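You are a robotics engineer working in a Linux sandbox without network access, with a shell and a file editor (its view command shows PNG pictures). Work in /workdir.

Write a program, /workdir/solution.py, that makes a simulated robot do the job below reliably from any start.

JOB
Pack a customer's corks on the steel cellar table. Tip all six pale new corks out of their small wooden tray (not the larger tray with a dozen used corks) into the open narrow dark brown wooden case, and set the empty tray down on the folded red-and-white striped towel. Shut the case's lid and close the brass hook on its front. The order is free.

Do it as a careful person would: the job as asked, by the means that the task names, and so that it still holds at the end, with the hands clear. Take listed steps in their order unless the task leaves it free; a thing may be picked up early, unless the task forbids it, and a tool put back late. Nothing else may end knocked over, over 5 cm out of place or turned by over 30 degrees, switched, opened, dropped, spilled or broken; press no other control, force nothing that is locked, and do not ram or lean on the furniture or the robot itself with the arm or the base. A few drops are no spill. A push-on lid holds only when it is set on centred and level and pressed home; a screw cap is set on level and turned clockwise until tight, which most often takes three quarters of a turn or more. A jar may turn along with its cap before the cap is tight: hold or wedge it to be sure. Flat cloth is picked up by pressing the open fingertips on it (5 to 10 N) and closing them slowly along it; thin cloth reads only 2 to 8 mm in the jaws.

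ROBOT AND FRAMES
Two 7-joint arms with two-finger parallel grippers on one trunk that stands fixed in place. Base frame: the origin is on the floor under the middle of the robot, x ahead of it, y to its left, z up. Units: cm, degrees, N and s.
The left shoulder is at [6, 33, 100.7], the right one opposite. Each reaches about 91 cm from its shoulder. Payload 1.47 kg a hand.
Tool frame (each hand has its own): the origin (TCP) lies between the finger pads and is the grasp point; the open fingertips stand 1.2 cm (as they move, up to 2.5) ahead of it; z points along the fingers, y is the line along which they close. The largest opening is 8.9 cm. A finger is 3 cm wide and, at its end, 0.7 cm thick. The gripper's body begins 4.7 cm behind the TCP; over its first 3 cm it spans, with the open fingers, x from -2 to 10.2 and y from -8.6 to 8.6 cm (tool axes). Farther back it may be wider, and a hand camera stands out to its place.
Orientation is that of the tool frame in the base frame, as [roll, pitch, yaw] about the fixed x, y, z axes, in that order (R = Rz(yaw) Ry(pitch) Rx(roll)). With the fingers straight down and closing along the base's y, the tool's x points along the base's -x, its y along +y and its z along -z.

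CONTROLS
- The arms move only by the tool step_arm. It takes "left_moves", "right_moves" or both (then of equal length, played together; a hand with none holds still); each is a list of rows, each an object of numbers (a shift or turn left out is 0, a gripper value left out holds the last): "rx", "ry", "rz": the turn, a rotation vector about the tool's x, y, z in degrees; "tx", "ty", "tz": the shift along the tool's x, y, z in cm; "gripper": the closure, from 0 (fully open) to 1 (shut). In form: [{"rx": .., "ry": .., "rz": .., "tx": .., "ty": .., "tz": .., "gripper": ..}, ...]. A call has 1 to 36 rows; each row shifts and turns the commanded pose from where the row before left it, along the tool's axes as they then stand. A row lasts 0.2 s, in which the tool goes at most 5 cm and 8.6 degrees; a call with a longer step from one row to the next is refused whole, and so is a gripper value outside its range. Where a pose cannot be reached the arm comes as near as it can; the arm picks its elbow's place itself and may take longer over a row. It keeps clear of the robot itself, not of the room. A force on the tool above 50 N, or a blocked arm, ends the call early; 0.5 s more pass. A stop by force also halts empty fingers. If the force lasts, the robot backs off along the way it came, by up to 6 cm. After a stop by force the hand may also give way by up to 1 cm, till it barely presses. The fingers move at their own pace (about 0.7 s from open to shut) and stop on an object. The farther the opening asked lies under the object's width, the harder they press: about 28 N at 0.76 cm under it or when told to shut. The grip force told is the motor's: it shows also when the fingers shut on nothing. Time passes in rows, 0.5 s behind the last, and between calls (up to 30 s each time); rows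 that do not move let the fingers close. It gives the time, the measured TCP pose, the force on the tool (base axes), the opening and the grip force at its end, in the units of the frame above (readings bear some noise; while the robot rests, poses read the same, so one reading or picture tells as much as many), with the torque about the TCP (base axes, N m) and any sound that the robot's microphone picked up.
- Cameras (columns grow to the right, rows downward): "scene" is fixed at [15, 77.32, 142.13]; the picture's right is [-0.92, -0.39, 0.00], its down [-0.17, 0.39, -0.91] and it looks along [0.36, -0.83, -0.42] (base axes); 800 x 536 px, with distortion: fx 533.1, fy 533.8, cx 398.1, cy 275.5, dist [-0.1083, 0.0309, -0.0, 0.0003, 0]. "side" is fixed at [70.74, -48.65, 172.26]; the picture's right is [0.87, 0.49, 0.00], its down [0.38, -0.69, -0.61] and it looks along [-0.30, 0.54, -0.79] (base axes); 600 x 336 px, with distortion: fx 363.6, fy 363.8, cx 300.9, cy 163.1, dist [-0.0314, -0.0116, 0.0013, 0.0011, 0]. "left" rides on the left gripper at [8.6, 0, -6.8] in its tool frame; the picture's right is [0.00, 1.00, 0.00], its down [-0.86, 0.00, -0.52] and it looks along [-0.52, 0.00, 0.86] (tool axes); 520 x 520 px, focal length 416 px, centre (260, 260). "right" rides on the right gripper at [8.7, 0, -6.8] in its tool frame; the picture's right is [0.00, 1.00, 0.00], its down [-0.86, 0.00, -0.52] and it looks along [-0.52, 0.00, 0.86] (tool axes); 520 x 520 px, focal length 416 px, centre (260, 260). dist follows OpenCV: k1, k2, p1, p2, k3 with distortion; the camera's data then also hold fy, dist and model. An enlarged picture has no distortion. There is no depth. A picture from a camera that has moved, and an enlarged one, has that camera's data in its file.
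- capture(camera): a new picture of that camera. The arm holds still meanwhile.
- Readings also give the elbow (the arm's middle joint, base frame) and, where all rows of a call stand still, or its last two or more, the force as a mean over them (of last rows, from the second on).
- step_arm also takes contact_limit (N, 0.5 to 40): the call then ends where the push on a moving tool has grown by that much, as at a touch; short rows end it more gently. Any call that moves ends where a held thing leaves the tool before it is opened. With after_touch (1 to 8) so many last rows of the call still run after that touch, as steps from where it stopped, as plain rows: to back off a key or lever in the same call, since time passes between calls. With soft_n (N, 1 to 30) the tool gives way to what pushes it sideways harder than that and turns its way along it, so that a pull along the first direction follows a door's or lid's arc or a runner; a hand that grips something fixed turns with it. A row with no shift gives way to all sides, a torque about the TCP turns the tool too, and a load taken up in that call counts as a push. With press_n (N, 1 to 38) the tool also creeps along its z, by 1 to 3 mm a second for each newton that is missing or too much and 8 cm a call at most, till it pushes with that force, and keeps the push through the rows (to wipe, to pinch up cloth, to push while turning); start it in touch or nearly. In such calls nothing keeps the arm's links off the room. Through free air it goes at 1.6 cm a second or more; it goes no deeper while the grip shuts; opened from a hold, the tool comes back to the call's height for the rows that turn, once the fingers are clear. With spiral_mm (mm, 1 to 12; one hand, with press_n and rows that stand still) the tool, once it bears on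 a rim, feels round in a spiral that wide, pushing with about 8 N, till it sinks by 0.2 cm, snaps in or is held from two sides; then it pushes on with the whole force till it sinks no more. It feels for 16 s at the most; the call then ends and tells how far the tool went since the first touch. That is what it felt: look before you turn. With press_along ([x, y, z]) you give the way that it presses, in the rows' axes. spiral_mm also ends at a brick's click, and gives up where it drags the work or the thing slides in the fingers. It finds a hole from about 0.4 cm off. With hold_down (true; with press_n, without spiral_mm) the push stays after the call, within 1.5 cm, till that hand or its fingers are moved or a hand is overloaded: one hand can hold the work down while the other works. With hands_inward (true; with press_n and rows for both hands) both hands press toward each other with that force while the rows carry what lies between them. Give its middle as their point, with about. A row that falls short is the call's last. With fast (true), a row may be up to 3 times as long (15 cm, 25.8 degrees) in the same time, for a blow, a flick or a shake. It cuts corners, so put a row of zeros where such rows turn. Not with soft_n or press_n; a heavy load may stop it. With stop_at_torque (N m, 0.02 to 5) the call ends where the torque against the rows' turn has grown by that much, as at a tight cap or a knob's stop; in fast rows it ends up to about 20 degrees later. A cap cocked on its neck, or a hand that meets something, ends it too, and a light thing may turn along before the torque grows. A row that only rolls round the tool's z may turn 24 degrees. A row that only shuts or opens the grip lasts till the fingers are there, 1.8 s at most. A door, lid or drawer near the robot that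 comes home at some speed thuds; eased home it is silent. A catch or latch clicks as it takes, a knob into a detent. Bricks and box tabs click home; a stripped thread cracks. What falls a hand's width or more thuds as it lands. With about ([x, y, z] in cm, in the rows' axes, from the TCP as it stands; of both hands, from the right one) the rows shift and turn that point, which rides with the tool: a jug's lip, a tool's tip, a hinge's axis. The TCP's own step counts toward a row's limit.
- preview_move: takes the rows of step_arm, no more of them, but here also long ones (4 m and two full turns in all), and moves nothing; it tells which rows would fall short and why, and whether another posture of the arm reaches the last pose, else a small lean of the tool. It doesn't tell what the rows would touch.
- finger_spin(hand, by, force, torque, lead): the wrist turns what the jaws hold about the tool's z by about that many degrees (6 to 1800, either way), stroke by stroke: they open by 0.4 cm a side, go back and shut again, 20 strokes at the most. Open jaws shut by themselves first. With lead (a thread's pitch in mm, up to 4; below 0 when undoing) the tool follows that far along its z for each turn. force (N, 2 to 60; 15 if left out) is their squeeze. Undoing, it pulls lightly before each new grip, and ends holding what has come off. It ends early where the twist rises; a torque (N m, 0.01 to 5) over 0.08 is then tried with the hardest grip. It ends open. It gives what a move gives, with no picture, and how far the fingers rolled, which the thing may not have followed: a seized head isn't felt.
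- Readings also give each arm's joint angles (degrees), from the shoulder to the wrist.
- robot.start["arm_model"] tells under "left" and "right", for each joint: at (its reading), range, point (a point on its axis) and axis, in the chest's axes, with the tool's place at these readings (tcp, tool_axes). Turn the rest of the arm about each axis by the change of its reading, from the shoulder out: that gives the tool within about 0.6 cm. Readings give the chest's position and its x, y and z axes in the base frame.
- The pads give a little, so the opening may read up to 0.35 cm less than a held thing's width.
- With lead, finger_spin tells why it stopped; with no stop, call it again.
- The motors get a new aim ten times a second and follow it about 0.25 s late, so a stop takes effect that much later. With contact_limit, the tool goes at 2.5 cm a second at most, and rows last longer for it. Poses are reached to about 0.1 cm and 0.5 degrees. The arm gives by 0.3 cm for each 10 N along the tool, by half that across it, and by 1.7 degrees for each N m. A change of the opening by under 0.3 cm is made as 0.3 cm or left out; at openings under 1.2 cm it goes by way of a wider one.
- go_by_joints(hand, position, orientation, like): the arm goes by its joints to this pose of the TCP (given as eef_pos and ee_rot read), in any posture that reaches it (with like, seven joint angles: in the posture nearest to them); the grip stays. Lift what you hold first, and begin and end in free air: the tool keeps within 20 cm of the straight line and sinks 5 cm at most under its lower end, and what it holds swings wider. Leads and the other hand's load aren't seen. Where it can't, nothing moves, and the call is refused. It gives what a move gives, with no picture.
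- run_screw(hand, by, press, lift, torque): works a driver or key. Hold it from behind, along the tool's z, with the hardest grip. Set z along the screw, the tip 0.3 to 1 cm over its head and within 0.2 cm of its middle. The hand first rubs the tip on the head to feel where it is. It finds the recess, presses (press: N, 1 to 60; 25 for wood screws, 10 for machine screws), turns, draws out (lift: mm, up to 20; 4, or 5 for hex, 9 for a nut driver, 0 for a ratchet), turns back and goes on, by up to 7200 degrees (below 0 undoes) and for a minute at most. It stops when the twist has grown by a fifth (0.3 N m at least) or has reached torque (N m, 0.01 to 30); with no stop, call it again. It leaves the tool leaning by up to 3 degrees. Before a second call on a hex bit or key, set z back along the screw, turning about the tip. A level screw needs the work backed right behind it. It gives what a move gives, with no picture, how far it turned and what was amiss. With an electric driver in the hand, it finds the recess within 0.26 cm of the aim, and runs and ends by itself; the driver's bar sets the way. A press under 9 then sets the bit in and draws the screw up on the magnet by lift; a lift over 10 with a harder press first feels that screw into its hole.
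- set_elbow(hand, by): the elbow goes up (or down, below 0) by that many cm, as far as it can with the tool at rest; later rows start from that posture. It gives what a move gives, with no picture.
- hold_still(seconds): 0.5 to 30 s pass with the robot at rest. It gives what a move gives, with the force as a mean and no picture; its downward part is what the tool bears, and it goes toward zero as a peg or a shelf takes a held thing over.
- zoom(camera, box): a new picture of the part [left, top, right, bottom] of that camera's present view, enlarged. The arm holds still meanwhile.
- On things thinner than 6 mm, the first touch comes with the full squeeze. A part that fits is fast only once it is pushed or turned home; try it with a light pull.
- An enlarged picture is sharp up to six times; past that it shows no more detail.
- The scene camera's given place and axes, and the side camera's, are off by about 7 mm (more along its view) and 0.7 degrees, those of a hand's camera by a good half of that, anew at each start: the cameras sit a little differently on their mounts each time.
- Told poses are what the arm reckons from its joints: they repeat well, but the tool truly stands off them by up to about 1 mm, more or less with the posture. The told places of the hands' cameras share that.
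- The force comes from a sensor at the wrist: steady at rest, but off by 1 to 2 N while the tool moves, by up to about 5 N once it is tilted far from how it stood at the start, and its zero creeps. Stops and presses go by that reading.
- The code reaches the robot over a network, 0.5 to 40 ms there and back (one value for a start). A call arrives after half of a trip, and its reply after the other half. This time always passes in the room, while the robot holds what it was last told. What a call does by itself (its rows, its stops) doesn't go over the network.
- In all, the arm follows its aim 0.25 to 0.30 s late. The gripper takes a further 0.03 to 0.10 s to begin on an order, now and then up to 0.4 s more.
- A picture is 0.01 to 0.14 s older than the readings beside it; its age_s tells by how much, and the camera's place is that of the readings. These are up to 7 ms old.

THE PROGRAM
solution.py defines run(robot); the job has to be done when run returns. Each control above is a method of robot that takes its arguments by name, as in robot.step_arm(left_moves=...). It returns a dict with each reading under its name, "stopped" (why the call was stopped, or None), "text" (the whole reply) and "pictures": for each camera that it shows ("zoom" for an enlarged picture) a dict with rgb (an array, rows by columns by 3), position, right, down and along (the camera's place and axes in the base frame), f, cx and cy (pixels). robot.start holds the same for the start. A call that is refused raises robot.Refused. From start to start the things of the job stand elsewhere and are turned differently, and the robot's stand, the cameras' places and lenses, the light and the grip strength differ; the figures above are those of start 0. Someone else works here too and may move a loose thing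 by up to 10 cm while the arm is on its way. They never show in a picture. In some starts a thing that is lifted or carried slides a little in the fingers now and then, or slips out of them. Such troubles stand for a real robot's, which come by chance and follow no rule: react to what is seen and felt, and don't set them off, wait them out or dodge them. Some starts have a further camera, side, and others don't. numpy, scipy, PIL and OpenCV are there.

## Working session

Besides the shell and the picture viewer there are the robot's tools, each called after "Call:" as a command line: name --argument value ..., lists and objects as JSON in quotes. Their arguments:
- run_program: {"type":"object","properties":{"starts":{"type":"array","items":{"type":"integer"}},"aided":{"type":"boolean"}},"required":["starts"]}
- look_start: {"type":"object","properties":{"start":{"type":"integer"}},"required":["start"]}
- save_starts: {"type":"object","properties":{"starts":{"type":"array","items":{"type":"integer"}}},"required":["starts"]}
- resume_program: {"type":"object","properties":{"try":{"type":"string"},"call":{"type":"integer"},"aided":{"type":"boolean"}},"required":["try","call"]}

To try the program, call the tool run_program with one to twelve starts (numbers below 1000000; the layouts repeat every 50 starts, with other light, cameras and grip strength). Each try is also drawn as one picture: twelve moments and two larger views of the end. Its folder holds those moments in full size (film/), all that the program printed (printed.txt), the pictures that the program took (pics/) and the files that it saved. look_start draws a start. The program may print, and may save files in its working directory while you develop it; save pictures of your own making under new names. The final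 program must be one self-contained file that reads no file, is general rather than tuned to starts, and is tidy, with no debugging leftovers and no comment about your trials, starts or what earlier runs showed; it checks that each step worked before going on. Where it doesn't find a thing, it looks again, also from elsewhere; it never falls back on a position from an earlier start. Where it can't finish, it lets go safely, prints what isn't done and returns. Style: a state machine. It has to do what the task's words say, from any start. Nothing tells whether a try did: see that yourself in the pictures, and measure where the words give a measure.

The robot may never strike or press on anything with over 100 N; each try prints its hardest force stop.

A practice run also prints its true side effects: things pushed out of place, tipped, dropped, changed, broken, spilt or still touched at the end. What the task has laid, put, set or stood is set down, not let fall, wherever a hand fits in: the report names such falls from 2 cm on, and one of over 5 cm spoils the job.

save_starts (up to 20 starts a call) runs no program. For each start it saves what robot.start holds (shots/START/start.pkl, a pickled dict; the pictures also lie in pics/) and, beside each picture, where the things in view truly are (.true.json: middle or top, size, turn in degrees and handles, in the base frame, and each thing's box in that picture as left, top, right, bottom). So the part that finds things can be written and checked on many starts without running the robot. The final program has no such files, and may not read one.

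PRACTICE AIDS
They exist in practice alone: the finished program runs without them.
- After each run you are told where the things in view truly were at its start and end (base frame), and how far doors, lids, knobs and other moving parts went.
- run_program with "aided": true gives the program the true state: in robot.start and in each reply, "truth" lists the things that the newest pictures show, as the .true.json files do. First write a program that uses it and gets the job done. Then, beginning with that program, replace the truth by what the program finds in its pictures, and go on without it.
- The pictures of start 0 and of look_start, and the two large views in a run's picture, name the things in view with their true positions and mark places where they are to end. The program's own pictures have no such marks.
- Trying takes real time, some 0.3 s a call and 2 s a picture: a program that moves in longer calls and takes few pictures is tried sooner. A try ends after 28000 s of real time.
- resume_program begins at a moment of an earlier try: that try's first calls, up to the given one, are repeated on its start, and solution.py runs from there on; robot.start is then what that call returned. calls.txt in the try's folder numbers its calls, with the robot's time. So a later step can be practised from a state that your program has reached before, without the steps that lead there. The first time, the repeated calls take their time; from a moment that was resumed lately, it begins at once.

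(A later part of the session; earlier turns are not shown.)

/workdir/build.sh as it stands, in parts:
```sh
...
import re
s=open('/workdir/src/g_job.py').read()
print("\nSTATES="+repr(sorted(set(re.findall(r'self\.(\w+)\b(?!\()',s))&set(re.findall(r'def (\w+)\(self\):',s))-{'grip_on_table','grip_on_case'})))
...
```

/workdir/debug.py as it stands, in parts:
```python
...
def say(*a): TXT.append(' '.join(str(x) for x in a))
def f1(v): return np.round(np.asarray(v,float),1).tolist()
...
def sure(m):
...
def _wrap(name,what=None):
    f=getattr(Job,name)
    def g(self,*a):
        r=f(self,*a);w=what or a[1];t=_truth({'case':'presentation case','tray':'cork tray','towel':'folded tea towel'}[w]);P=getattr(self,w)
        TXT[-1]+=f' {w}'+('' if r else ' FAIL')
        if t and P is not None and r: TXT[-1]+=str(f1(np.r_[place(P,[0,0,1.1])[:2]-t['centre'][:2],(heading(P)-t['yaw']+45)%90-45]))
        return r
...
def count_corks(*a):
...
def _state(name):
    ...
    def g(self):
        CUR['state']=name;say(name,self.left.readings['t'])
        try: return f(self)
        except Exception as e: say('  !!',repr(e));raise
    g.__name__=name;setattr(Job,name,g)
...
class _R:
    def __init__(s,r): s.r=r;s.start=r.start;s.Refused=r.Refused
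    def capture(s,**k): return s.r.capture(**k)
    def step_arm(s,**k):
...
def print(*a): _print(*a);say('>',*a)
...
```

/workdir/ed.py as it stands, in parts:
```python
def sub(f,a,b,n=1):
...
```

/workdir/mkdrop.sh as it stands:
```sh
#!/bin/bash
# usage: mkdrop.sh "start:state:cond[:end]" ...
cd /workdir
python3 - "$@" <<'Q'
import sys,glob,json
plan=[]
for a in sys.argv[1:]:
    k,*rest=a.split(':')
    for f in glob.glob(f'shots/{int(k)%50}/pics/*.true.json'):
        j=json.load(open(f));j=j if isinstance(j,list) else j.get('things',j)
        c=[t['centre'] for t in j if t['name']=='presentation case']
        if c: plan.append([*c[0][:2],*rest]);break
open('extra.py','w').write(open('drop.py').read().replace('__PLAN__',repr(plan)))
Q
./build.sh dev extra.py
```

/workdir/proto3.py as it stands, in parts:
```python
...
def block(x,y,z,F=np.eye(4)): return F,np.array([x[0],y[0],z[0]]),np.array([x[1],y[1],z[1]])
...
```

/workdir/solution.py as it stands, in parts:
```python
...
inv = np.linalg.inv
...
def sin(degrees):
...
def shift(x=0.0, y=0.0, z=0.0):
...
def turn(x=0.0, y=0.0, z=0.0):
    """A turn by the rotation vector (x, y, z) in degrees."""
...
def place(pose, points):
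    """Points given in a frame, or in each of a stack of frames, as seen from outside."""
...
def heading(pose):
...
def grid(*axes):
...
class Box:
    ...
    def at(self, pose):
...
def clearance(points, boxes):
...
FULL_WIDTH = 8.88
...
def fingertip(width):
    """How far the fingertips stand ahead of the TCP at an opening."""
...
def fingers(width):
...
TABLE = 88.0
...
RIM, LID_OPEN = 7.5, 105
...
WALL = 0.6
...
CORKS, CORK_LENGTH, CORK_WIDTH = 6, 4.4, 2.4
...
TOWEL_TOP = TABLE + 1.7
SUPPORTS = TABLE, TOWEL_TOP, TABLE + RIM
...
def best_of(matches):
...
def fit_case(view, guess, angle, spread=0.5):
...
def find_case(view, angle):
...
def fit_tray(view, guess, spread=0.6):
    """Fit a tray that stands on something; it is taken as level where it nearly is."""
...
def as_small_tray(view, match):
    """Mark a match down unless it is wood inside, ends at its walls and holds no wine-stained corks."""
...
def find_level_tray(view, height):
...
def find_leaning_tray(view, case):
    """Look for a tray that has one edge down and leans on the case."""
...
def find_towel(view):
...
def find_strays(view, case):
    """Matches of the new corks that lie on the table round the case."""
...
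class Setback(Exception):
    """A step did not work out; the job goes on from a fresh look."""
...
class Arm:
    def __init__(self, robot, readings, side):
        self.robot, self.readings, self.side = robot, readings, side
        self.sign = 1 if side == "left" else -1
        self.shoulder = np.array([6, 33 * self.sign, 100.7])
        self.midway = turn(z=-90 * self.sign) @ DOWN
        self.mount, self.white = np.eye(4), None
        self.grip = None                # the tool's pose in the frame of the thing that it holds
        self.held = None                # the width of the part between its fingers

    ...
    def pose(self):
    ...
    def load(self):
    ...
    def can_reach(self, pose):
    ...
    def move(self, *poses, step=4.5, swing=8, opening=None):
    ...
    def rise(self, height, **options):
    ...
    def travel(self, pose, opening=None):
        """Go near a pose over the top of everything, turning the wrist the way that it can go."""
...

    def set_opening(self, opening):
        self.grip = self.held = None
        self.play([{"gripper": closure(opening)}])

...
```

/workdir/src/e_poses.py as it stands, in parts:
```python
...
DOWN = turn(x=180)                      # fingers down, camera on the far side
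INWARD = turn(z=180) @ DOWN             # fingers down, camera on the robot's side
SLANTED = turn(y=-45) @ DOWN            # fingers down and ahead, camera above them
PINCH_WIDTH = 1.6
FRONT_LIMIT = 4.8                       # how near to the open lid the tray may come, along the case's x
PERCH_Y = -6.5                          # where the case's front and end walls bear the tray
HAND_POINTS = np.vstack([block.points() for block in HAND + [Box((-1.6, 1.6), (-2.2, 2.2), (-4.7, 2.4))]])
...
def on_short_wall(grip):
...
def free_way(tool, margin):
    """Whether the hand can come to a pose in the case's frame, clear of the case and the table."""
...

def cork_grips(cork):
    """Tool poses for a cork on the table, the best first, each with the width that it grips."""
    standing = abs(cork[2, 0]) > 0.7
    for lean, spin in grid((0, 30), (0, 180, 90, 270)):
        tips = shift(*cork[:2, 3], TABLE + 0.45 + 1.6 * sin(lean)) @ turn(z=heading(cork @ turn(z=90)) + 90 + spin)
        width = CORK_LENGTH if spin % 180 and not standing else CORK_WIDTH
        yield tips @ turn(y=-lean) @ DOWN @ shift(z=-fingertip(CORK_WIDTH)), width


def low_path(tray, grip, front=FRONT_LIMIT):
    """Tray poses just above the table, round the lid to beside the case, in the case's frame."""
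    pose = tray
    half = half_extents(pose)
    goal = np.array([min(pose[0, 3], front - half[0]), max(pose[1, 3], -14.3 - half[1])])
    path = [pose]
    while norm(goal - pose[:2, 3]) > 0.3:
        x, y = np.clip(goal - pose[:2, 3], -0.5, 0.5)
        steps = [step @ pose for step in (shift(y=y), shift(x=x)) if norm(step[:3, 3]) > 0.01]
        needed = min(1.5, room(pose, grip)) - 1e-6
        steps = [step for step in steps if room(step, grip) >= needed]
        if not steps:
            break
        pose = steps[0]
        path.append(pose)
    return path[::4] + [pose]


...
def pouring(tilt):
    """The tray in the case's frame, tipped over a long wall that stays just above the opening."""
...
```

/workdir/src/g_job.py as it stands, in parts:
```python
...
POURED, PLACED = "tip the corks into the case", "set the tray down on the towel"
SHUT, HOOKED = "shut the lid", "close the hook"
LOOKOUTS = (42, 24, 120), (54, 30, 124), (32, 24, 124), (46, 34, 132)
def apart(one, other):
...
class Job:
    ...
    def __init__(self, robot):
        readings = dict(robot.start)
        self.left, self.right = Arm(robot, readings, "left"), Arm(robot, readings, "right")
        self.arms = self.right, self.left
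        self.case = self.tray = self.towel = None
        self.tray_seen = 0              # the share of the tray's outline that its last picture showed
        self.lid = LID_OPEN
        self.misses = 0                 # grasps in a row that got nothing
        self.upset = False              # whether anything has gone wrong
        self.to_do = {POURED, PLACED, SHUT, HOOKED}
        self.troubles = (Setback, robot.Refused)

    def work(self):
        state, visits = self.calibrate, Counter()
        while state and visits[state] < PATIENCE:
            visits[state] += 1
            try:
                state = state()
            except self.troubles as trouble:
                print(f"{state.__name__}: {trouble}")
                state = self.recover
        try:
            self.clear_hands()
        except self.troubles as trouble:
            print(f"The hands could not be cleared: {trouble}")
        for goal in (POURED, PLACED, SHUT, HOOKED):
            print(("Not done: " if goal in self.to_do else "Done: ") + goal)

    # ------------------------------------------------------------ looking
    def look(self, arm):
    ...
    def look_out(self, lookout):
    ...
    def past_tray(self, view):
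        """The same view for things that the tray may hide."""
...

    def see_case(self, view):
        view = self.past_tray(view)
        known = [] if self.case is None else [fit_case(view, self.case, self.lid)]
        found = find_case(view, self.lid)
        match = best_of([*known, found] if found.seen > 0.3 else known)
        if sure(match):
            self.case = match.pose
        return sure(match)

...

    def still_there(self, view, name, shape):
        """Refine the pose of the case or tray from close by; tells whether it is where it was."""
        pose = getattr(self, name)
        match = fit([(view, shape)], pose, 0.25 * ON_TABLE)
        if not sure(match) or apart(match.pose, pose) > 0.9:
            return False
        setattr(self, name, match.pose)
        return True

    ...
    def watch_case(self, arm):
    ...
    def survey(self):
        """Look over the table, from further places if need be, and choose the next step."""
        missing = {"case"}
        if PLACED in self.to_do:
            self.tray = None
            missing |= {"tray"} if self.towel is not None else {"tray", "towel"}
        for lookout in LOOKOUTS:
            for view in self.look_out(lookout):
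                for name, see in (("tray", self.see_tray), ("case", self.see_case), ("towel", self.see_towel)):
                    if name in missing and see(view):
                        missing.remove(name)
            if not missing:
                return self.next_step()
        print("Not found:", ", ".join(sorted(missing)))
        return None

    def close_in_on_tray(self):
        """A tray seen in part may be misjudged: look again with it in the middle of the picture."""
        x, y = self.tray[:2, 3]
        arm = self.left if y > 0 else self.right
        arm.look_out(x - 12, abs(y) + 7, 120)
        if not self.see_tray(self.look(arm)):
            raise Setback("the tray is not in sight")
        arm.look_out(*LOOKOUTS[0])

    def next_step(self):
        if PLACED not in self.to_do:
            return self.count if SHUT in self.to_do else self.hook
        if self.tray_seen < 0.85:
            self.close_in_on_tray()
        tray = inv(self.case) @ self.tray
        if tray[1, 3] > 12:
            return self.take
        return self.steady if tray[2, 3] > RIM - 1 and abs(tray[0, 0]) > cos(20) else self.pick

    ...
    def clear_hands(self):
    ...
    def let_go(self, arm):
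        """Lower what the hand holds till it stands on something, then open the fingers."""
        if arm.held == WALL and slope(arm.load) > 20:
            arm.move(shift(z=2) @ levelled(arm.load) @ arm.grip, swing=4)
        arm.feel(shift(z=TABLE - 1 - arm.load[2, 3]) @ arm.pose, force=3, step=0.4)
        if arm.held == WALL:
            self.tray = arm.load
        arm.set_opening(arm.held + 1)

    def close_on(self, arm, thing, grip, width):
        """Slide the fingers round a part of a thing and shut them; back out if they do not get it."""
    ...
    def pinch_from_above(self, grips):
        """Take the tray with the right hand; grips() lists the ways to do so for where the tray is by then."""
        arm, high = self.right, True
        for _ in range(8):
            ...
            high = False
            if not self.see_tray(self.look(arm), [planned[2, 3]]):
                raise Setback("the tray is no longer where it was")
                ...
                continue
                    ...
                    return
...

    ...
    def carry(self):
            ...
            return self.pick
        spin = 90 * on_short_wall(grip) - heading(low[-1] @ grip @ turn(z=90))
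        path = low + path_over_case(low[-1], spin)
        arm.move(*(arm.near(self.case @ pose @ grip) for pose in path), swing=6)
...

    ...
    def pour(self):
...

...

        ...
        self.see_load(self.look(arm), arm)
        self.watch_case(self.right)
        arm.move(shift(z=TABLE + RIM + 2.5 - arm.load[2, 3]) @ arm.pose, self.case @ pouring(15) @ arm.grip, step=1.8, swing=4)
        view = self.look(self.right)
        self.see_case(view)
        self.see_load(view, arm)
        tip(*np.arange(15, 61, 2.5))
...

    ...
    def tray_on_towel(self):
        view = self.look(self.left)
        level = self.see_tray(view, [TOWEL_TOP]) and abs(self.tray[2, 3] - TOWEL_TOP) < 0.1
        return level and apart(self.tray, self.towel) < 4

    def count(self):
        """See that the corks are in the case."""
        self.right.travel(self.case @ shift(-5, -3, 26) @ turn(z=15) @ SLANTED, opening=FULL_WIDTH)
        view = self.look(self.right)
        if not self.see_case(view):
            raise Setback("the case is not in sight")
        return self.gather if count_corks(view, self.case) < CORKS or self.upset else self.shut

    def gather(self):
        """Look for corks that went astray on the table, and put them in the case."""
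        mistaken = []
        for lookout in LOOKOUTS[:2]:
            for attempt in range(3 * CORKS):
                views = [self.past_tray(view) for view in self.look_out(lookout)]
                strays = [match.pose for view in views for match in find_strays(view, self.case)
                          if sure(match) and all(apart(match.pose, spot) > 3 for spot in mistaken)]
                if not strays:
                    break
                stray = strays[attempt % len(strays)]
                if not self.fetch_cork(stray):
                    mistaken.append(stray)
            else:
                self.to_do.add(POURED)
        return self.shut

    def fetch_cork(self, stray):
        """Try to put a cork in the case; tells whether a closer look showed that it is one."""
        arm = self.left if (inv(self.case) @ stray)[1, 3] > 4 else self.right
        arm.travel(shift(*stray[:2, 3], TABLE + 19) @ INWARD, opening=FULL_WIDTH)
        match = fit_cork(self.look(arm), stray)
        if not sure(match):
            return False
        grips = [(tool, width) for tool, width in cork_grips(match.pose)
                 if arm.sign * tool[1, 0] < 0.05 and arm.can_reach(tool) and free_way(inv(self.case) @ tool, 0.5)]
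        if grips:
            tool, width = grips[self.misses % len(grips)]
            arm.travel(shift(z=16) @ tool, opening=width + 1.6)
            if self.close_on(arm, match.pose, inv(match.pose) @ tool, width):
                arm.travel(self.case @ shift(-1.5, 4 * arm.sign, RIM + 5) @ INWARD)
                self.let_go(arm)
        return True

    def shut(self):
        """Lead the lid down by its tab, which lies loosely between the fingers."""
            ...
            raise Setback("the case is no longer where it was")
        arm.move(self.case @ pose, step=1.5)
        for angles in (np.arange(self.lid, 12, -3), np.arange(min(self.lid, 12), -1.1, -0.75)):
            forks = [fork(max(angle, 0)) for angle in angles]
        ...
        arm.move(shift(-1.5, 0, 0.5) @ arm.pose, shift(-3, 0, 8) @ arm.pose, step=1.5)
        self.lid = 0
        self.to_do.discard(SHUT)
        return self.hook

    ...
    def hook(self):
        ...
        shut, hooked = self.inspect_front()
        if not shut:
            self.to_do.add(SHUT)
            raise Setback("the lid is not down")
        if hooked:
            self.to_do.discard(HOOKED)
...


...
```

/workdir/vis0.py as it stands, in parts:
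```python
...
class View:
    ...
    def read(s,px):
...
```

```bash
cd /workdir && python3 - <<'E'
from ed import sub
import re
s=open('src/g_job.py').read()
def between(a,b,new):
    global s
    i=s.index(a);j=s.index(b,i);s=s[:i]+new+s[j:]
between('    def see_case(self, view):','    def still_there','''    def see_case(self, *views):
        """Find the case, first where it was; once the lid has been touched, it may be open or shut."""
        sights = list(itertools.product(map(self.past_tray, views), self.lids))
        options = [(fit_case(view, self.case, lid), lid) for view, lid in sights if self.case is not None]
        if not any(match.quality > 0.6 and match.seen > 0.35 for match, _ in options):
            found = [(find_case(view, lid), lid) for view, lid in sights]
            options += [(match, lid) for match, lid in found if match.seen > 0.35]
        options = [(match, lid) for match, lid in options if sure(match)]
        if options:
            match, self.lid = max(options, key=lambda option: option[0].quality + 0.1 * option[0].seen)
            self.case = match.pose
        return bool(options)

    def see_tray(self, *views, heights=SUPPORTS):
        matches = [find_level_tray(view, height) for view in views for height in heights]
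        if self.tray is not None:
            matches += [as_small_tray(view, fit_tray(view, self.tray)) for view in views]
        if best_of(matches).quality < 0.62 and self.upset and self.case is not None:
            matches += [find_leaning_tray(view, self.case) for view in views]
        match = best_of(matches)
        if sure(match):
            self.tray, self.tray_seen = match.pose, match.seen
        return sure(match)

    def see_towel(self, *views):
        match = best_of(find_towel(self.past_tray(view)) for view in views)
        if sure(match) and (self.towel is None or match.seen > 0.8 or apart(match.pose, self.towel) > 2.5):
            self.towel = shift(*match.pose[:3, 3])
        return sure(match)

''')
between('        missing = {"case"}','    def close_in_on_tray','''        missing = {"case": self.see_case}
        if PLACED in self.to_do:
            self.tray = None
            missing = {"tray": self.see_tray, **missing}
        if self.towel is None:
            missing["towel"] = self.see_towel
        for lookout in LOOKOUTS:
            views = self.look_out(lookout)
            missing = {name: see for name, see in missing.items() if not see(*views)}
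            if not missing:
                return self.next_step()
        print("Not found:", ", ".join(missing))
        return None

''')
between('    def count(self):','    def shut(self):','''    def count(self):
        """See that the corks are in the case."""
        self.right.travel(self.case @ shift(-5, -3, 26) @ turn(z=15) @ SLANTED, opening=FULL_WIDTH)
        view = self.look(self.right)
        self.see_case(view)
        return self.gather if count_corks(view, self.case) < CORKS or self.upset else self.shut

    def gather(self):
        """Look for corks that went astray on the table, and put them in the case."""
        passed = []
        for lookout in LOOKOUTS[:2]:
            for _ in range(2 * CORKS):
                strays = [stray for view in self.look_out(lookout) for stray in self.strays(view)
                          if all(apart(stray, spot) > 3 for spot in passed)]
                if not strays:
                    break
                if not self.fetch_cork(strays[0]):
                    passed.append(strays[0])
        return self.shut

    def strays(self, view):
        return [match.pose for match in find_strays(self.past_tray(view), self.case) if sure(match)]

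    def fetch_cork(self, stray):
        """Look closely at a place, and put the freest cork there in the case; tells whether one could be tried."""
        arm = self.left if (inv(self.case) @ stray)[1, 3] > 4 else self.right
        arm.travel(shift(*stray[:2, 3], TABLE + 19) @ INWARD, opening=FULL_WIDTH)
        corks = self.strays(self.look(arm))
        grips = [(cork, tool, width) for cork, tool, width in cork_grips(corks) if apart(cork, stray) < 8
                 and arm.sign * tool[1, 0] < 0.05 and arm.can_reach(tool) and free_way(inv(self.case) @ tool, 0.5)]
        self.left_out = [spot for spot in self.left_out if apart(spot, stray) > 8]
        self.left_out += [cork for cork in corks if apart(cork, stray) < 8]
        if not grips:
            return False
        cork, tool, width = grips[self.misses % len(grips)]
        arm.travel(shift(z=16) @ tool, opening=width + CORK_PLAY)
        arm.move(tool @ shift(z=-5))
        if self.close_on(arm, cork, inv(cork) @ tool, width):
            inside = self.case @ shift(0.5, 4 * arm.sign, RIM) @ turn(y=-30) @ DOWN
            arm.travel(inside @ shift(z=-12))
            arm.move(inside, step=3)
            arm.set_opening(width + CORK_PLAY)
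            self.left_out = [spot for spot in self.left_out if spot is not cork]
            arm.move(inside @ shift(z=-12))
        return True

''')
s=s.replace('''        self.lid = LID_OPEN
''','''        self.lid, self.lids = LID_OPEN, [LID_OPEN]
        self.left_out = []              # corks seen on the table and not yet fetched
''',1)
s=s.replace('''        for goal in (POURED, PLACED, SHUT, HOOKED):
            print(("Not done: " if goal in self.to_do else "Done: ") + goal)''','''        for goal in (POURED, PLACED, SHUT, HOOKED):
            undone = goal in self.to_do or goal == POURED and self.left_out
            print(("Not done: " if undone else "Done: ") + goal)''')
s=s.replace("return self.count if SHUT in self.to_do else self.hook","return self.count if self.lid else self.hook")
s=s.replace("self.see_tray(self.look(arm), [planned[2, 3]])","self.see_tray(self.look(arm), heights=[planned[2, 3]])")
s=s.replace("self.see_tray(view, [TOWEL_TOP])","self.see_tray(view, heights=[TOWEL_TOP])")
s=s.replace('''        self.watch_case(self.right)
        arm.move(shift(z=TABLE + RIM + 2.5 - arm.load[2, 3]) @ arm.pose, self.case @ pouring(15) @ arm.grip, step=1.8, swing=4)
        view = self.look(self.right)
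        self.see_case(view)
''','''        lifted = shift(z=TABLE + RIM + 2.5 - arm.load[2, 3]) @ arm.pose
        arm.move(lifted, self.case @ pouring(15) @ arm.grip, step=1.8, swing=4)
        view = self.look(self.right)
        if not self.see_case(view):
            raise Setback("the case is not in sight")
''')
s=s.replace('''        arm.move(self.case @ pose, step=1.5)
        for angles''','''        self.lids = [LID_OPEN, 0]
        arm.move(self.case @ pose, step=1.5)
        for angles''')
s=s.replace('''        self.lid = 0
        self.to_do.discard(SHUT)
        return self.hook''','''        return self.hook''')
s=s.replace('''        if not shut:
            self.to_do.add(SHUT)
            raise Setback("the lid is not down")
''','''        if not shut:
            return self.shut
        self.to_do.discard(SHUT)
''')
s=s.replace('''        self.clear_hands()
        return self.calibrate if''','''        self.clear_hands()
        for arm in self.arms:
            arm.unwind()
        return self.calibrate if''')
s=s.replace('''        spin = 90 * on_short_wall(grip) - heading(low[-1] @ grip @ turn(z=90))
''','''        spared = np.clip(heading(self.case) - 5, 0, 15) * on_short_wall(grip)
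        spin = 90 * on_short_wall(grip) - spared - heading(low[-1] @ grip @ turn(z=90))
''')
s=s.replace('''        if arm.held == WALL:
            self.tray = arm.load
        arm.set_opening(arm.held + 1)''','''        if arm.held == WALL:
            self.tray = arm.load
        arm.set_opening(arm.held + 1)''')
open('src/g_job.py','w').write(s)

s=open('src/e_poses.py').read()
between('def cork_grips','def low_path','''def cork_grips(corks):
    """Ways to grip one of some corks on the table as (cork, tool pose, width), those with most room first."""
    ways = []
    for cork, (lean, spin) in itertools.product(corks, grid((0, 30), (0, 180, 90, 270))):
        standing = abs(cork[2, 0]) > 0.7
        width = CORK_LENGTH if spin % 180 and not standing else CORK_WIDTH
        tips = shift(*cork[:2, 3], TABLE + 0.45 + 1.6 * sin(lean)) @ turn(z=heading(cork @ turn(z=90)) + 90 + spin)
        tool = tips @ turn(y=-lean) @ DOWN @ shift(z=-fingertip(width))
        jaws = [block.at(tool) for block in fingers(width + CORK_PLAY)]
        gaps = [clearance(place(other, np.outer((-1.2, 0, 1.2), X)), jaws) for other in corks if other is not cork]
        ways.append((min([1.5, *gaps]), cork, tool, width))
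    return [way[1:] for way in sorted(ways, key=lambda way: -way[0])]


''')
s=s.replace('''PINCH_WIDTH = 1.6
''','''PINCH_WIDTH = 1.6
CORK_PLAY = 1.3                         # how much wider than a cork the fingers open for it
''')
open('src/e_poses.py','w').write(s)

sub('f','''        self.mount, self.white = np.eye(4), None
''','''        self.home = self.pose, readings[side + "_joint angles"]
        self.mount, self.white = np.eye(4), None
''')
sub('f','''    def set_opening(''','''    def unwind(self):
        """Bring the joints back to their first posture if long use has wound them far from it."""
        posture = self.readings[self.side + "_joint angles"]
        if np.abs(np.subtract(posture, self.home)[:3]).max() > 75:
            self.rise(TABLE + 36 - self.pose[2, 3])
            self.readings.update(self.robot.go_by_joints(
                hand=self.side, position=[36, 24 * self.sign, TABLE + 36], orientation=[180, 0, 180], like=self.home))

    def set_opening(''')
sub('f','''self.home = self.pose, readings[side + "_joint angles"]''','''self.home = list(readings[side + "_joint angles"])''')
E
python3 - <<'E'
import re
s=open('/workdir/debug.py').read()
s=s.replace("def g(self,*a):\n        r=f(self,*a)","def g(self,*a,**k):\n        r=f(self,*a,**k)")
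s=s.replace("    def capture(s,**k)","    def go_by_joints(s,**k):\n        r=s.r.go_by_joints(**k);say('   !! joints',k['hand'],r[k['hand']+'_joint angles'],r['stopped']);return r\n    def capture(s,**k)")
s=s.replace("except Exception as e: say('  !!',repr(e));raise","except Exception as e: say('  !!',repr(e),*[(a.side[0],f1(a.pose[:3,3]),f1(a.readings[a.side+'_joint angles'])) for a in self.arms if 'short' in str(e)]);raise")
open('/workdir/debug.py','w').write(s)
E
./mkdrop.sh "12:carry:y>-14" "22:none:0" "15:none:0" "19:none:0" "7:none:0" "28:none:0"; grep -n "def see_\|'see_" solution.py | head
```

```text
970:    def see_case(self, *views):
983:    def see_tray(self, *views, heights=SUPPORTS):
994:    def see_towel(self, *views):
1009:    def see_load(self, view, arm):
1416:_wrap('see_case','case');_wrap('see_tray','tray');_wrap('see_towel','towel');_wrap('still_there')
```

Call:
run_program --starts '[12,72,65,69,57,78]' --aided true

```text
start 12: the program ran to its end; ended at 562 s after 257 calls; force stops 0; side effects: measuring jug tipped; measuring jug was pushed out of place; picture: runs/019_start12/film.png
truly, at the start (base frame, cm): cork tray middle [63.5, -19.0, 89.1], turned 180.0 degrees; presentation case middle [63.5, 3.0, 91.7], turned -90.0 degrees; new cork middle [68.0, -16.2, 90.8], turned 130.0 degrees; new cork middle [63.5, -16.2, 90.8], turned -177.0 degrees; new cork middle [59.0, -16.2, 90.8], turned -124.0 degrees; new cork middle [68.0, -21.8, 90.8], turned 165.0 degrees; new cork middle [63.5, -21.8, 90.8], turned -99.0 degrees; new cork middle [59.0, -21.8, 90.8], turned 35.0 degrees; folded tea towel middle [63.5, 25.0, 88.8], turned 90.0 degrees; sommelier case lid middle [71.5, 2.9, 100.9], turned to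 105.0 degrees (shut 0.0, open 105.0); sommelier case hook middle [57.0, 4.6, 92.6], turned to 70.0 degrees (shut 0.0, open 70.0)
truly, at the end (base frame, cm): cork tray middle [63.2, 25.0, 90.8], turned -90.0 degrees; presentation case middle [65.1, 2.0, 91.7], turned -88.0 degrees; new cork middle [64.2, -2.2, 92.0], turned -28.0 degrees; new cork middle [65.4, -2.5, 89.8], turned 177.0 degrees; new cork middle [68.4, 0.4, 90.9], turned -20.0 degrees; new cork middle [67.6, -3.0, 91.0], turned 23.0 degrees; new cork middle [61.6, -2.4, 89.8], turned 2.0 degrees; new cork middle [64.3, 2.4, 89.8], turned -62.0 degrees; folded tea towel middle [63.5, 25.0, 88.8], turned 90.0 degrees; sommelier case lid middle [65.0, 1.9, 96.3], turned to -0.0 degrees (shut 0.0, open 105.0); sommelier case hook middle [58.5, 2.2, 94.1], turned to 0.0 degrees (shut 0.0, open 70.0)
truly, parts that move: sommelier case lid turns from 0 (shut) to 105 (open) degrees: 105 at the start, -0 to 105 on the way, -0 at the end; sommelier case hook turns from 0 (shut) to 70 (open) degrees: 70 at the start, -0 to 70 on the way, 0 at the end; cork mill front roller turns from 0 (shut) to 360 (open) degrees: 0 at the start, 0 to 0 on the way, 0 at the end; cork mill drawer slides from 0 (shut) to 120 (open) mm: 0 at the start, 0 to 0 on the way, 0 at the end; cork mill rear roller turns from 0 (shut) to 360 (open) degrees: 0 at the start, 0 to 0 on the way, 0 at the end; cork mill crank turns from 0 (shut) to 360 (open) degrees: 0 at the start, 0 to 0 on the way, 0 at the end
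carry: the right hand lost its hold
gather: the right arm fell short of its aim
gather: the right arm fell short of its aim
shut: the right arm fell short of its aim
shut: the right arm fell short of its aim
Not done: tip the corks into the case
Done: set the tray down on the towel
Done: shut the lid
Done: close the hook

start 72: the program ran to its end; ended at 145 s after 73 calls; force stops 0; side effects: none; picture: runs/019_start72/film.png
truly, at the start (base frame, cm): cork tray middle [56.6, -24.0, 89.1], turned -180.0 degrees; presentation case middle [56.6, -2.0, 91.7], turned -90.0 degrees; new cork middle [61.1, -21.2, 90.8], turned 130.0 degrees; new cork middle [56.6, -21.2, 90.8], turned -177.0 degrees; new cork middle [52.1, -21.2, 90.8], turned -124.0 degrees; new cork middle [61.1, -26.8, 90.8], turned 165.0 degrees; new cork middle [56.6, -26.8, 90.8], turned -99.0 degrees; new cork middle [52.1, -26.8, 90.8], turned 35.0 degrees; folded tea towel middle [56.6, 20.0, 88.8], turned 90.0 degrees; sommelier case lid middle [64.6, -2.0, 100.9], turned to 105.0 degrees (shut 0.0, open 105.0); sommelier case hook middle [50.1, -0.4, 92.6], turned to 70.0 degrees (shut 0.0, open 70.0)
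truly, at the end (base frame, cm): cork tray middle [56.5, 20.3, 90.8], turned -90.0 degrees; presentation case middle [56.7, -2.1, 91.7], turned -89.0 degrees; new cork middle [57.9, 8.6, 90.9], turned 0.0 degrees; new cork middle [55.2, 3.7, 89.9], turned -75.0 degrees; new cork middle [58.7, -2.9, 89.8], turned -89.0 degrees; new cork middle [58.7, 5.9, 89.8], turned -115.0 degrees; new cork middle [57.0, 1.8, 90.9], turned -129.0 degrees; new cork middle [58.4, -5.3, 89.8], turned 91.0 degrees; folded tea towel middle [56.6, 20.0, 88.8], turned 90.0 degrees; sommelier case lid middle [56.6, -2.1, 96.3], turned to -0.0 degrees (shut 0.0, open 105.0); sommelier case hook middle [50.2, -1.6, 94.1], turned to 0.0 degrees (shut 0.0, open 70.0); used cork middle [83.1, 16.0, 90.8], turned -22.0 degrees
truly, parts that move: sommelier case lid turns from 0 (shut) to 105 (open) degrees: 105 at the start, -0 to 105 on the way, -0 at the end; sommelier case hook turns from 0 (shut) to 70 (open) degrees: 70 at the start, -0 to 70 on the way, 0 at the end; cork mill drawer slides from 0 (shut) to 120 (open) mm: 0 at the start, 0 to 0 on the way, 0 at the end; cork mill front roller turns from 0 (shut) to 360 (open) degrees: 0 at the start, 0 to 0 on the way, 0 at the end
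Done: tip the corks into the case
Done: set the tray down on the towel
Done: shut the lid
Done: close the hook

start 65: the program ran to its end; ended at 139 s after 73 calls; force stops 0; side effects: none; picture: runs/019_start65/film.png
truly, at the start (base frame, cm): cork tray middle [53.4, -24.0, 89.1], turned -180.0 degrees; presentation case middle [53.4, -2.0, 91.7], turned -90.0 degrees; new cork middle [57.9, -21.2, 90.8], turned 130.0 degrees; new cork middle [53.4, -21.2, 90.8], turned -177.0 degrees; new cork middle [48.9, -21.2, 90.8], turned -124.0 degrees; new cork middle [57.9, -26.8, 90.8], turned 165.0 degrees; new cork middle [53.4, -26.8, 90.8], turned -99.0 degrees; new cork middle [48.9, -26.8, 90.8], turned 35.0 degrees; folded tea towel middle [53.4, 20.0, 88.8], turned 90.0 degrees; sommelier case lid middle [61.4, -2.0, 100.9], turned to 105.0 degrees (shut 0.0, open 105.0); sommelier case hook middle [46.9, -0.4, 92.6], turned to 70.0 degrees (shut 0.0, open 70.0)
truly, at the end (base frame, cm): cork tray middle [52.6, 20.2, 90.8], turned -90.0 degrees; presentation case middle [53.4, -2.0, 91.7], turned -90.0 degrees; new cork middle [54.0, 7.8, 92.1], turned -63.0 degrees; new cork middle [55.9, -1.1, 89.9], turned -84.0 degrees; new cork middle [56.4, -7.7, 89.8], turned 6.0 degrees; new cork middle [55.9, 7.0, 89.8], turned 85.0 degrees; new cork middle [55.8, 3.5, 89.8], turned 87.0 degrees; new cork middle [56.0, -3.9, 89.8], turned 90.0 degrees; folded tea towel middle [53.4, 20.0, 88.8], turned 90.0 degrees; sommelier case lid middle [53.4, -2.1, 96.3], turned to -0.0 degrees (shut 0.0, open 105.0); sommelier case hook middle [46.9, -1.5, 94.1], turned to 0.0 degrees (shut 0.0, open 70.0); used cork middle [79.9, 16.0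, 90.8], turned -22.0 degrees
truly, parts that move: sommelier case lid turns from 0 (shut) to 105 (open) degrees: 105 at the start, -0 to 105 on the way, -0 at the end; sommelier case hook turns from 0 (shut) to 70 (open) degrees: 70 at the start, -0 to 70 on the way, 0 at the end; cork mill drawer slides from 0 (shut) to 120 (open) mm: 0 at the start, 0 to 0 on the way, 0 at the end; cork mill front roller turns from 0 (shut) to 360 (open) degrees: 0 at the start, 0 to 0 on the way, 0 at the end
Done: tip the corks into the case
Done: set the tray down on the towel
Done: shut the lid
Done: close the hook

start 69: the program ran to its end; ended at 159 s after 80 calls; force stops 0; side effects: none; picture: runs/019_start69/film.png
truly, at the start (base frame, cm): cork tray middle [45.8, -24.0, 89.1], turned 180.0 degrees; presentation case middle [45.8, -2.0, 91.7], turned -90.0 degrees; new cork middle [50.3, -21.2, 90.8], turned 130.0 degrees; new cork middle [45.8, -21.2, 90.8], turned -177.0 degrees; new cork middle [41.3, -21.2, 90.8], turned -124.0 degrees; new cork middle [50.3, -26.8, 90.8], turned 165.0 degrees; new cork middle [45.8, -26.8, 90.8], turned -99.0 degrees; new cork middle [41.3, -26.8, 90.8], turned 35.0 degrees; folded tea towel middle [54.4, 22.6, 88.8], turned -114.0 degrees; sommelier case lid middle [53.8, -2.1, 100.9], turned to 105.0 degrees (shut 0.0, open 105.0); sommelier case hook middle [39.3, -0.4, 92.6], turned to 70.0 degrees (shut 0.0, open 70.0); measuring jug middle [42.3, -43.0, 95.2], turned -90.0 degrees
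truly, at the end (base frame, cm): cork tray middle [54.6, 22.5, 90.8], turned -90.0 degrees; presentation case middle [45.8, -2.3, 91.7], turned -89.0 degrees; new cork middle [43.3, 5.6, 89.8], turned 141.0 degrees; new cork middle [48.3, -0.3, 92.1], turned -88.0 degrees; new cork middle [49.1, -0.7, 89.8], turned -6.0 degrees; new cork middle [48.0, 8.1, 89.9], turned 85.0 degrees; new cork middle [47.7, 3.4, 89.8], turned 95.0 degrees; new cork middle [45.5, -0.2, 89.8], turned 123.0 degrees; folded tea towel middle [54.4, 22.6, 88.8], turned -115.0 degrees; sommelier case lid middle [45.8, -2.4, 96.3], turned to -0.0 degrees (shut 0.0, open 105.0); sommelier case hook middle [39.3, -1.9, 94.1], turned to 0.0 degrees (shut 0.0, open 70.0); used cork middle [72.3, 16.0, 90.8], turned -22.0 degrees; used cork middle [72.3, 10.0, 90.8], turned -171.0 degrees; used cork middle [78.3, 16.0, 90.8], turned -12.0 degrees
truly, parts that move: sommelier case lid turns from 0 (shut) to 105 (open) degrees: 105 at the start, -0 to 105 on the way, -0 at the end; sommelier case hook turns from 0 (shut) to 70 (open) degrees: 70 at the start, -0 to 70 on the way, 0 at the end; cork mill front roller turns from 0 (shut) to 360 (open) degrees: 0 at the start, 0 to 0 on the way, 0 at the end; cork mill drawer slides from 0 (shut) to 120 (open) mm: 0 at the start, 0 to 0 on the way, 0 at the end; cork mill rear roller turns from 0 (shut) to 360 (open) degrees: 0 at the start, 0 to 0 on the way, 0 at the end
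Done: tip the corks into the case
Done: set the tray down on the towel
Done: shut the lid
Done: close the hook

start 57: the program ran to its end; ended at 338 s after 203 calls; force stops 0; side effects: none; picture: runs/019_start57/film.png
truly, at the start (base frame, cm): cork tray middle [63.6, -19.8, 89.1], turned 174.0 degrees; presentation case middle [71.3, 3.0, 91.7], turned -90.0 degrees; new cork middle [68.4, -17.5, 90.8], turned 124.0 degrees; new cork middle [63.9, -17.0, 90.8], turned 176.0 degrees; new cork middle [59.4, -16.5, 90.8], turned -131.0 degrees; new cork middle [67.8, -23.1, 90.8], turned 159.0 degrees; new cork middle [63.3, -22.6, 90.8], turned -105.0 degrees; new cork middle [58.8, -22.1, 90.8], turned 28.0 degrees; folded tea towel middle [71.3, 25.0, 88.8], turned 90.0 degrees; sommelier case lid middle [79.3, 3.0, 100.9], turned to 105.0 degrees (shut 0.0, open 105.0); sommelier case hook middle [64.8, 4.7, 92.6], turned to 70.0 degrees (shut 0.0, open 70.0)
truly, at the end (base frame, cm): cork tray middle [71.2, 25.2, 90.8], turned -90.0 degrees; presentation case middle [71.3, 3.0, 91.7], turned -90.0 degrees; new cork middle [74.7, 10.8, 90.9], turned -50.0 degrees; new cork middle [74.8, 8.1, 90.9], turned 53.0 degrees; new cork middle [70.7, 5.8, 89.8], turned 26.0 degrees; new cork middle [70.2, 9.9, 89.8], turned -73.0 degrees; new cork middle [69.0, 12.0, 89.9], turned 107.0 degrees; new cork middle [72.5, 1.9, 89.8], turned -90.0 degrees; folded tea towel middle [71.3, 25.0, 88.8], turned 90.0 degrees; sommelier case lid middle [79.3, 3.0, 100.9], turned to 105.0 degrees (shut 0.0, open 105.0); sommelier case hook middle [64.8, 4.7, 92.6], turned to 70.0 degrees (shut 0.0, open 70.0); cork mill front roller middle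 [93.4, -22.0, 106.4], turned to 0.0 degrees (shut 0.0, open 360.0); cork mill rear roller middle [97.7, -22.0, 106.4], turned to 0.0 degrees (shut 0.0, open 360.0); cork mill drawer middle [91.0, -22.0, 92.2], slid to 0.0 (shut 0.0, open 12.0); used cork middle [97.8, 3.0, 90.8], turned -48.0 degrees; measuring jug middle [67.8, -37.9, 95.2], turned -90.0 degrees
truly, parts that move: sommelier case lid turns from 0 (shut) to 105 (open) degrees: 105 at the start, 105 to 105 on the way, 105 at the end; sommelier case hook turns from 0 (shut) to 70 (open) degrees: 70 at the start, 70 to 70 on the way, 70 at the end; cork mill drawer slides from 0 (shut) to 120 (open) mm: 0 at the start, 0 to 0 on the way, 0 at the end; cork mill front roller turns from 0 (shut) to 360 (open) degrees: 0 at the start, 0 to 0 on the way, 0 at the end; cork mill rear roller turns from 0 (shut) to 360 (open) degrees: 0 at the start, 0 to 0 on the way, 0 at the end; haze meter power switch turns from 0 (shut) to 70 (open) degrees: 0 at the start, 0 to 0 on the way, 0 at the end
steady: the tray's wall could not be gripped
pick: the hand cannot get at the tray
shut: the right arm fell short of its aim
recover: the right arm fell short of its aim
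recover: the right arm fell short of its aim
recover: the right arm fell short of its aim
recover: the right arm fell short of its aim
recover: the right arm fell short of its aim
Done: tip the corks into the case
Done: set the tray down on the towel
Not done: shut the lid
Not done: close the hook

start 78: the program ran to its end; ended at 146 s after 73 calls; force stops 0; side effects: none; picture: runs/019_start78/film.png
truly, at the start (base frame, cm): cork tray middle [59.0, -33.8, 89.1], turned -180.0 degrees; presentation case middle [50.8, -12.2, 91.7], turned -80.0 degrees; new cork middle [63.5, -31.0, 90.8], turned 130.0 degrees; new cork middle [59.0, -31.0, 90.8], turned -177.0 degrees; new cork middle [54.5, -31.0, 90.8], turned -124.0 degrees; new cork middle [63.5, -36.6, 90.8], turned 165.0 degrees; new cork middle [59.0, -36.6, 90.8], turned -99.0 degrees; new cork middle [54.5, -36.6, 90.8], turned 35.0 degrees; folded tea towel middle [63.0, 14.3, 88.8], turned 94.0 degrees; sommelier case lid middle [58.7, -10.9, 100.9], turned to 105.0 degrees (shut 0.0, open 105.0); sommelier case hook middle [44.1, -11.7, 92.6], turned to 70.0 degrees (shut 0.0, open 70.0)
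truly, at the end (base frame, cm): cork tray middle [62.9, 14.7, 90.8], turned -80.0 degrees; presentation case middle [50.9, -12.3, 91.7], turned -80.0 degrees; new cork middle [48.3, -3.1, 89.8], turned -164.0 degrees; new cork middle [52.6, -1.4, 90.9], turned -98.0 degrees; new cork middle [54.7, -16.0, 89.8], turned -161.0 degrees; new cork middle [51.2, -6.5, 89.8], turned -79.0 degrees; new cork middle [51.7, -13.3, 89.8], turned -50.0 degrees; new cork middle [52.6, -8.8, 89.8], turned 100.0 degrees; folded tea towel middle [63.0, 14.3, 88.8], turned 94.0 degrees; sommelier case lid middle [50.9, -12.4, 96.3], turned to -0.0 degrees (shut 0.0, open 105.0); sommelier case hook middle [44.4, -13.0, 94.1], turned to 0.0 degrees (shut 0.0, open 70.0); used cork middle [85.5, 6.2, 90.8], turned -22.0 degrees
truly, parts that move: sommelier case lid turns from 0 (shut) to 105 (open) degrees: 105 at the start, -0 to 105 on the way, -0 at the end; sommelier case hook turns from 0 (shut) to 70 (open) degrees: 70 at the start, -0 to 70 on the way, 0 at the end; cork mill drawer slides from 0 (shut) to 120 (open) mm: 0 at the start, 0 to 0 on the way, 0 at the end; cork mill front roller turns from 0 (shut) to 360 (open) degrees: 0 at the start, 0 to 0 on the way, 0 at the end; cork mill crank turns from 0 (shut) to 360 (open) degrees: 0 at the start, 0 to 0 on the way, 0 at the end; cork mill rear roller turns from 0 (shut) to 360 (open) degrees: 0 at the start, 0 to 0 on the way, 0 at the end
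Done: tip the corks into the case
Done: set the tray down on the towel
Done: shut the lid
Done: close the hook
```

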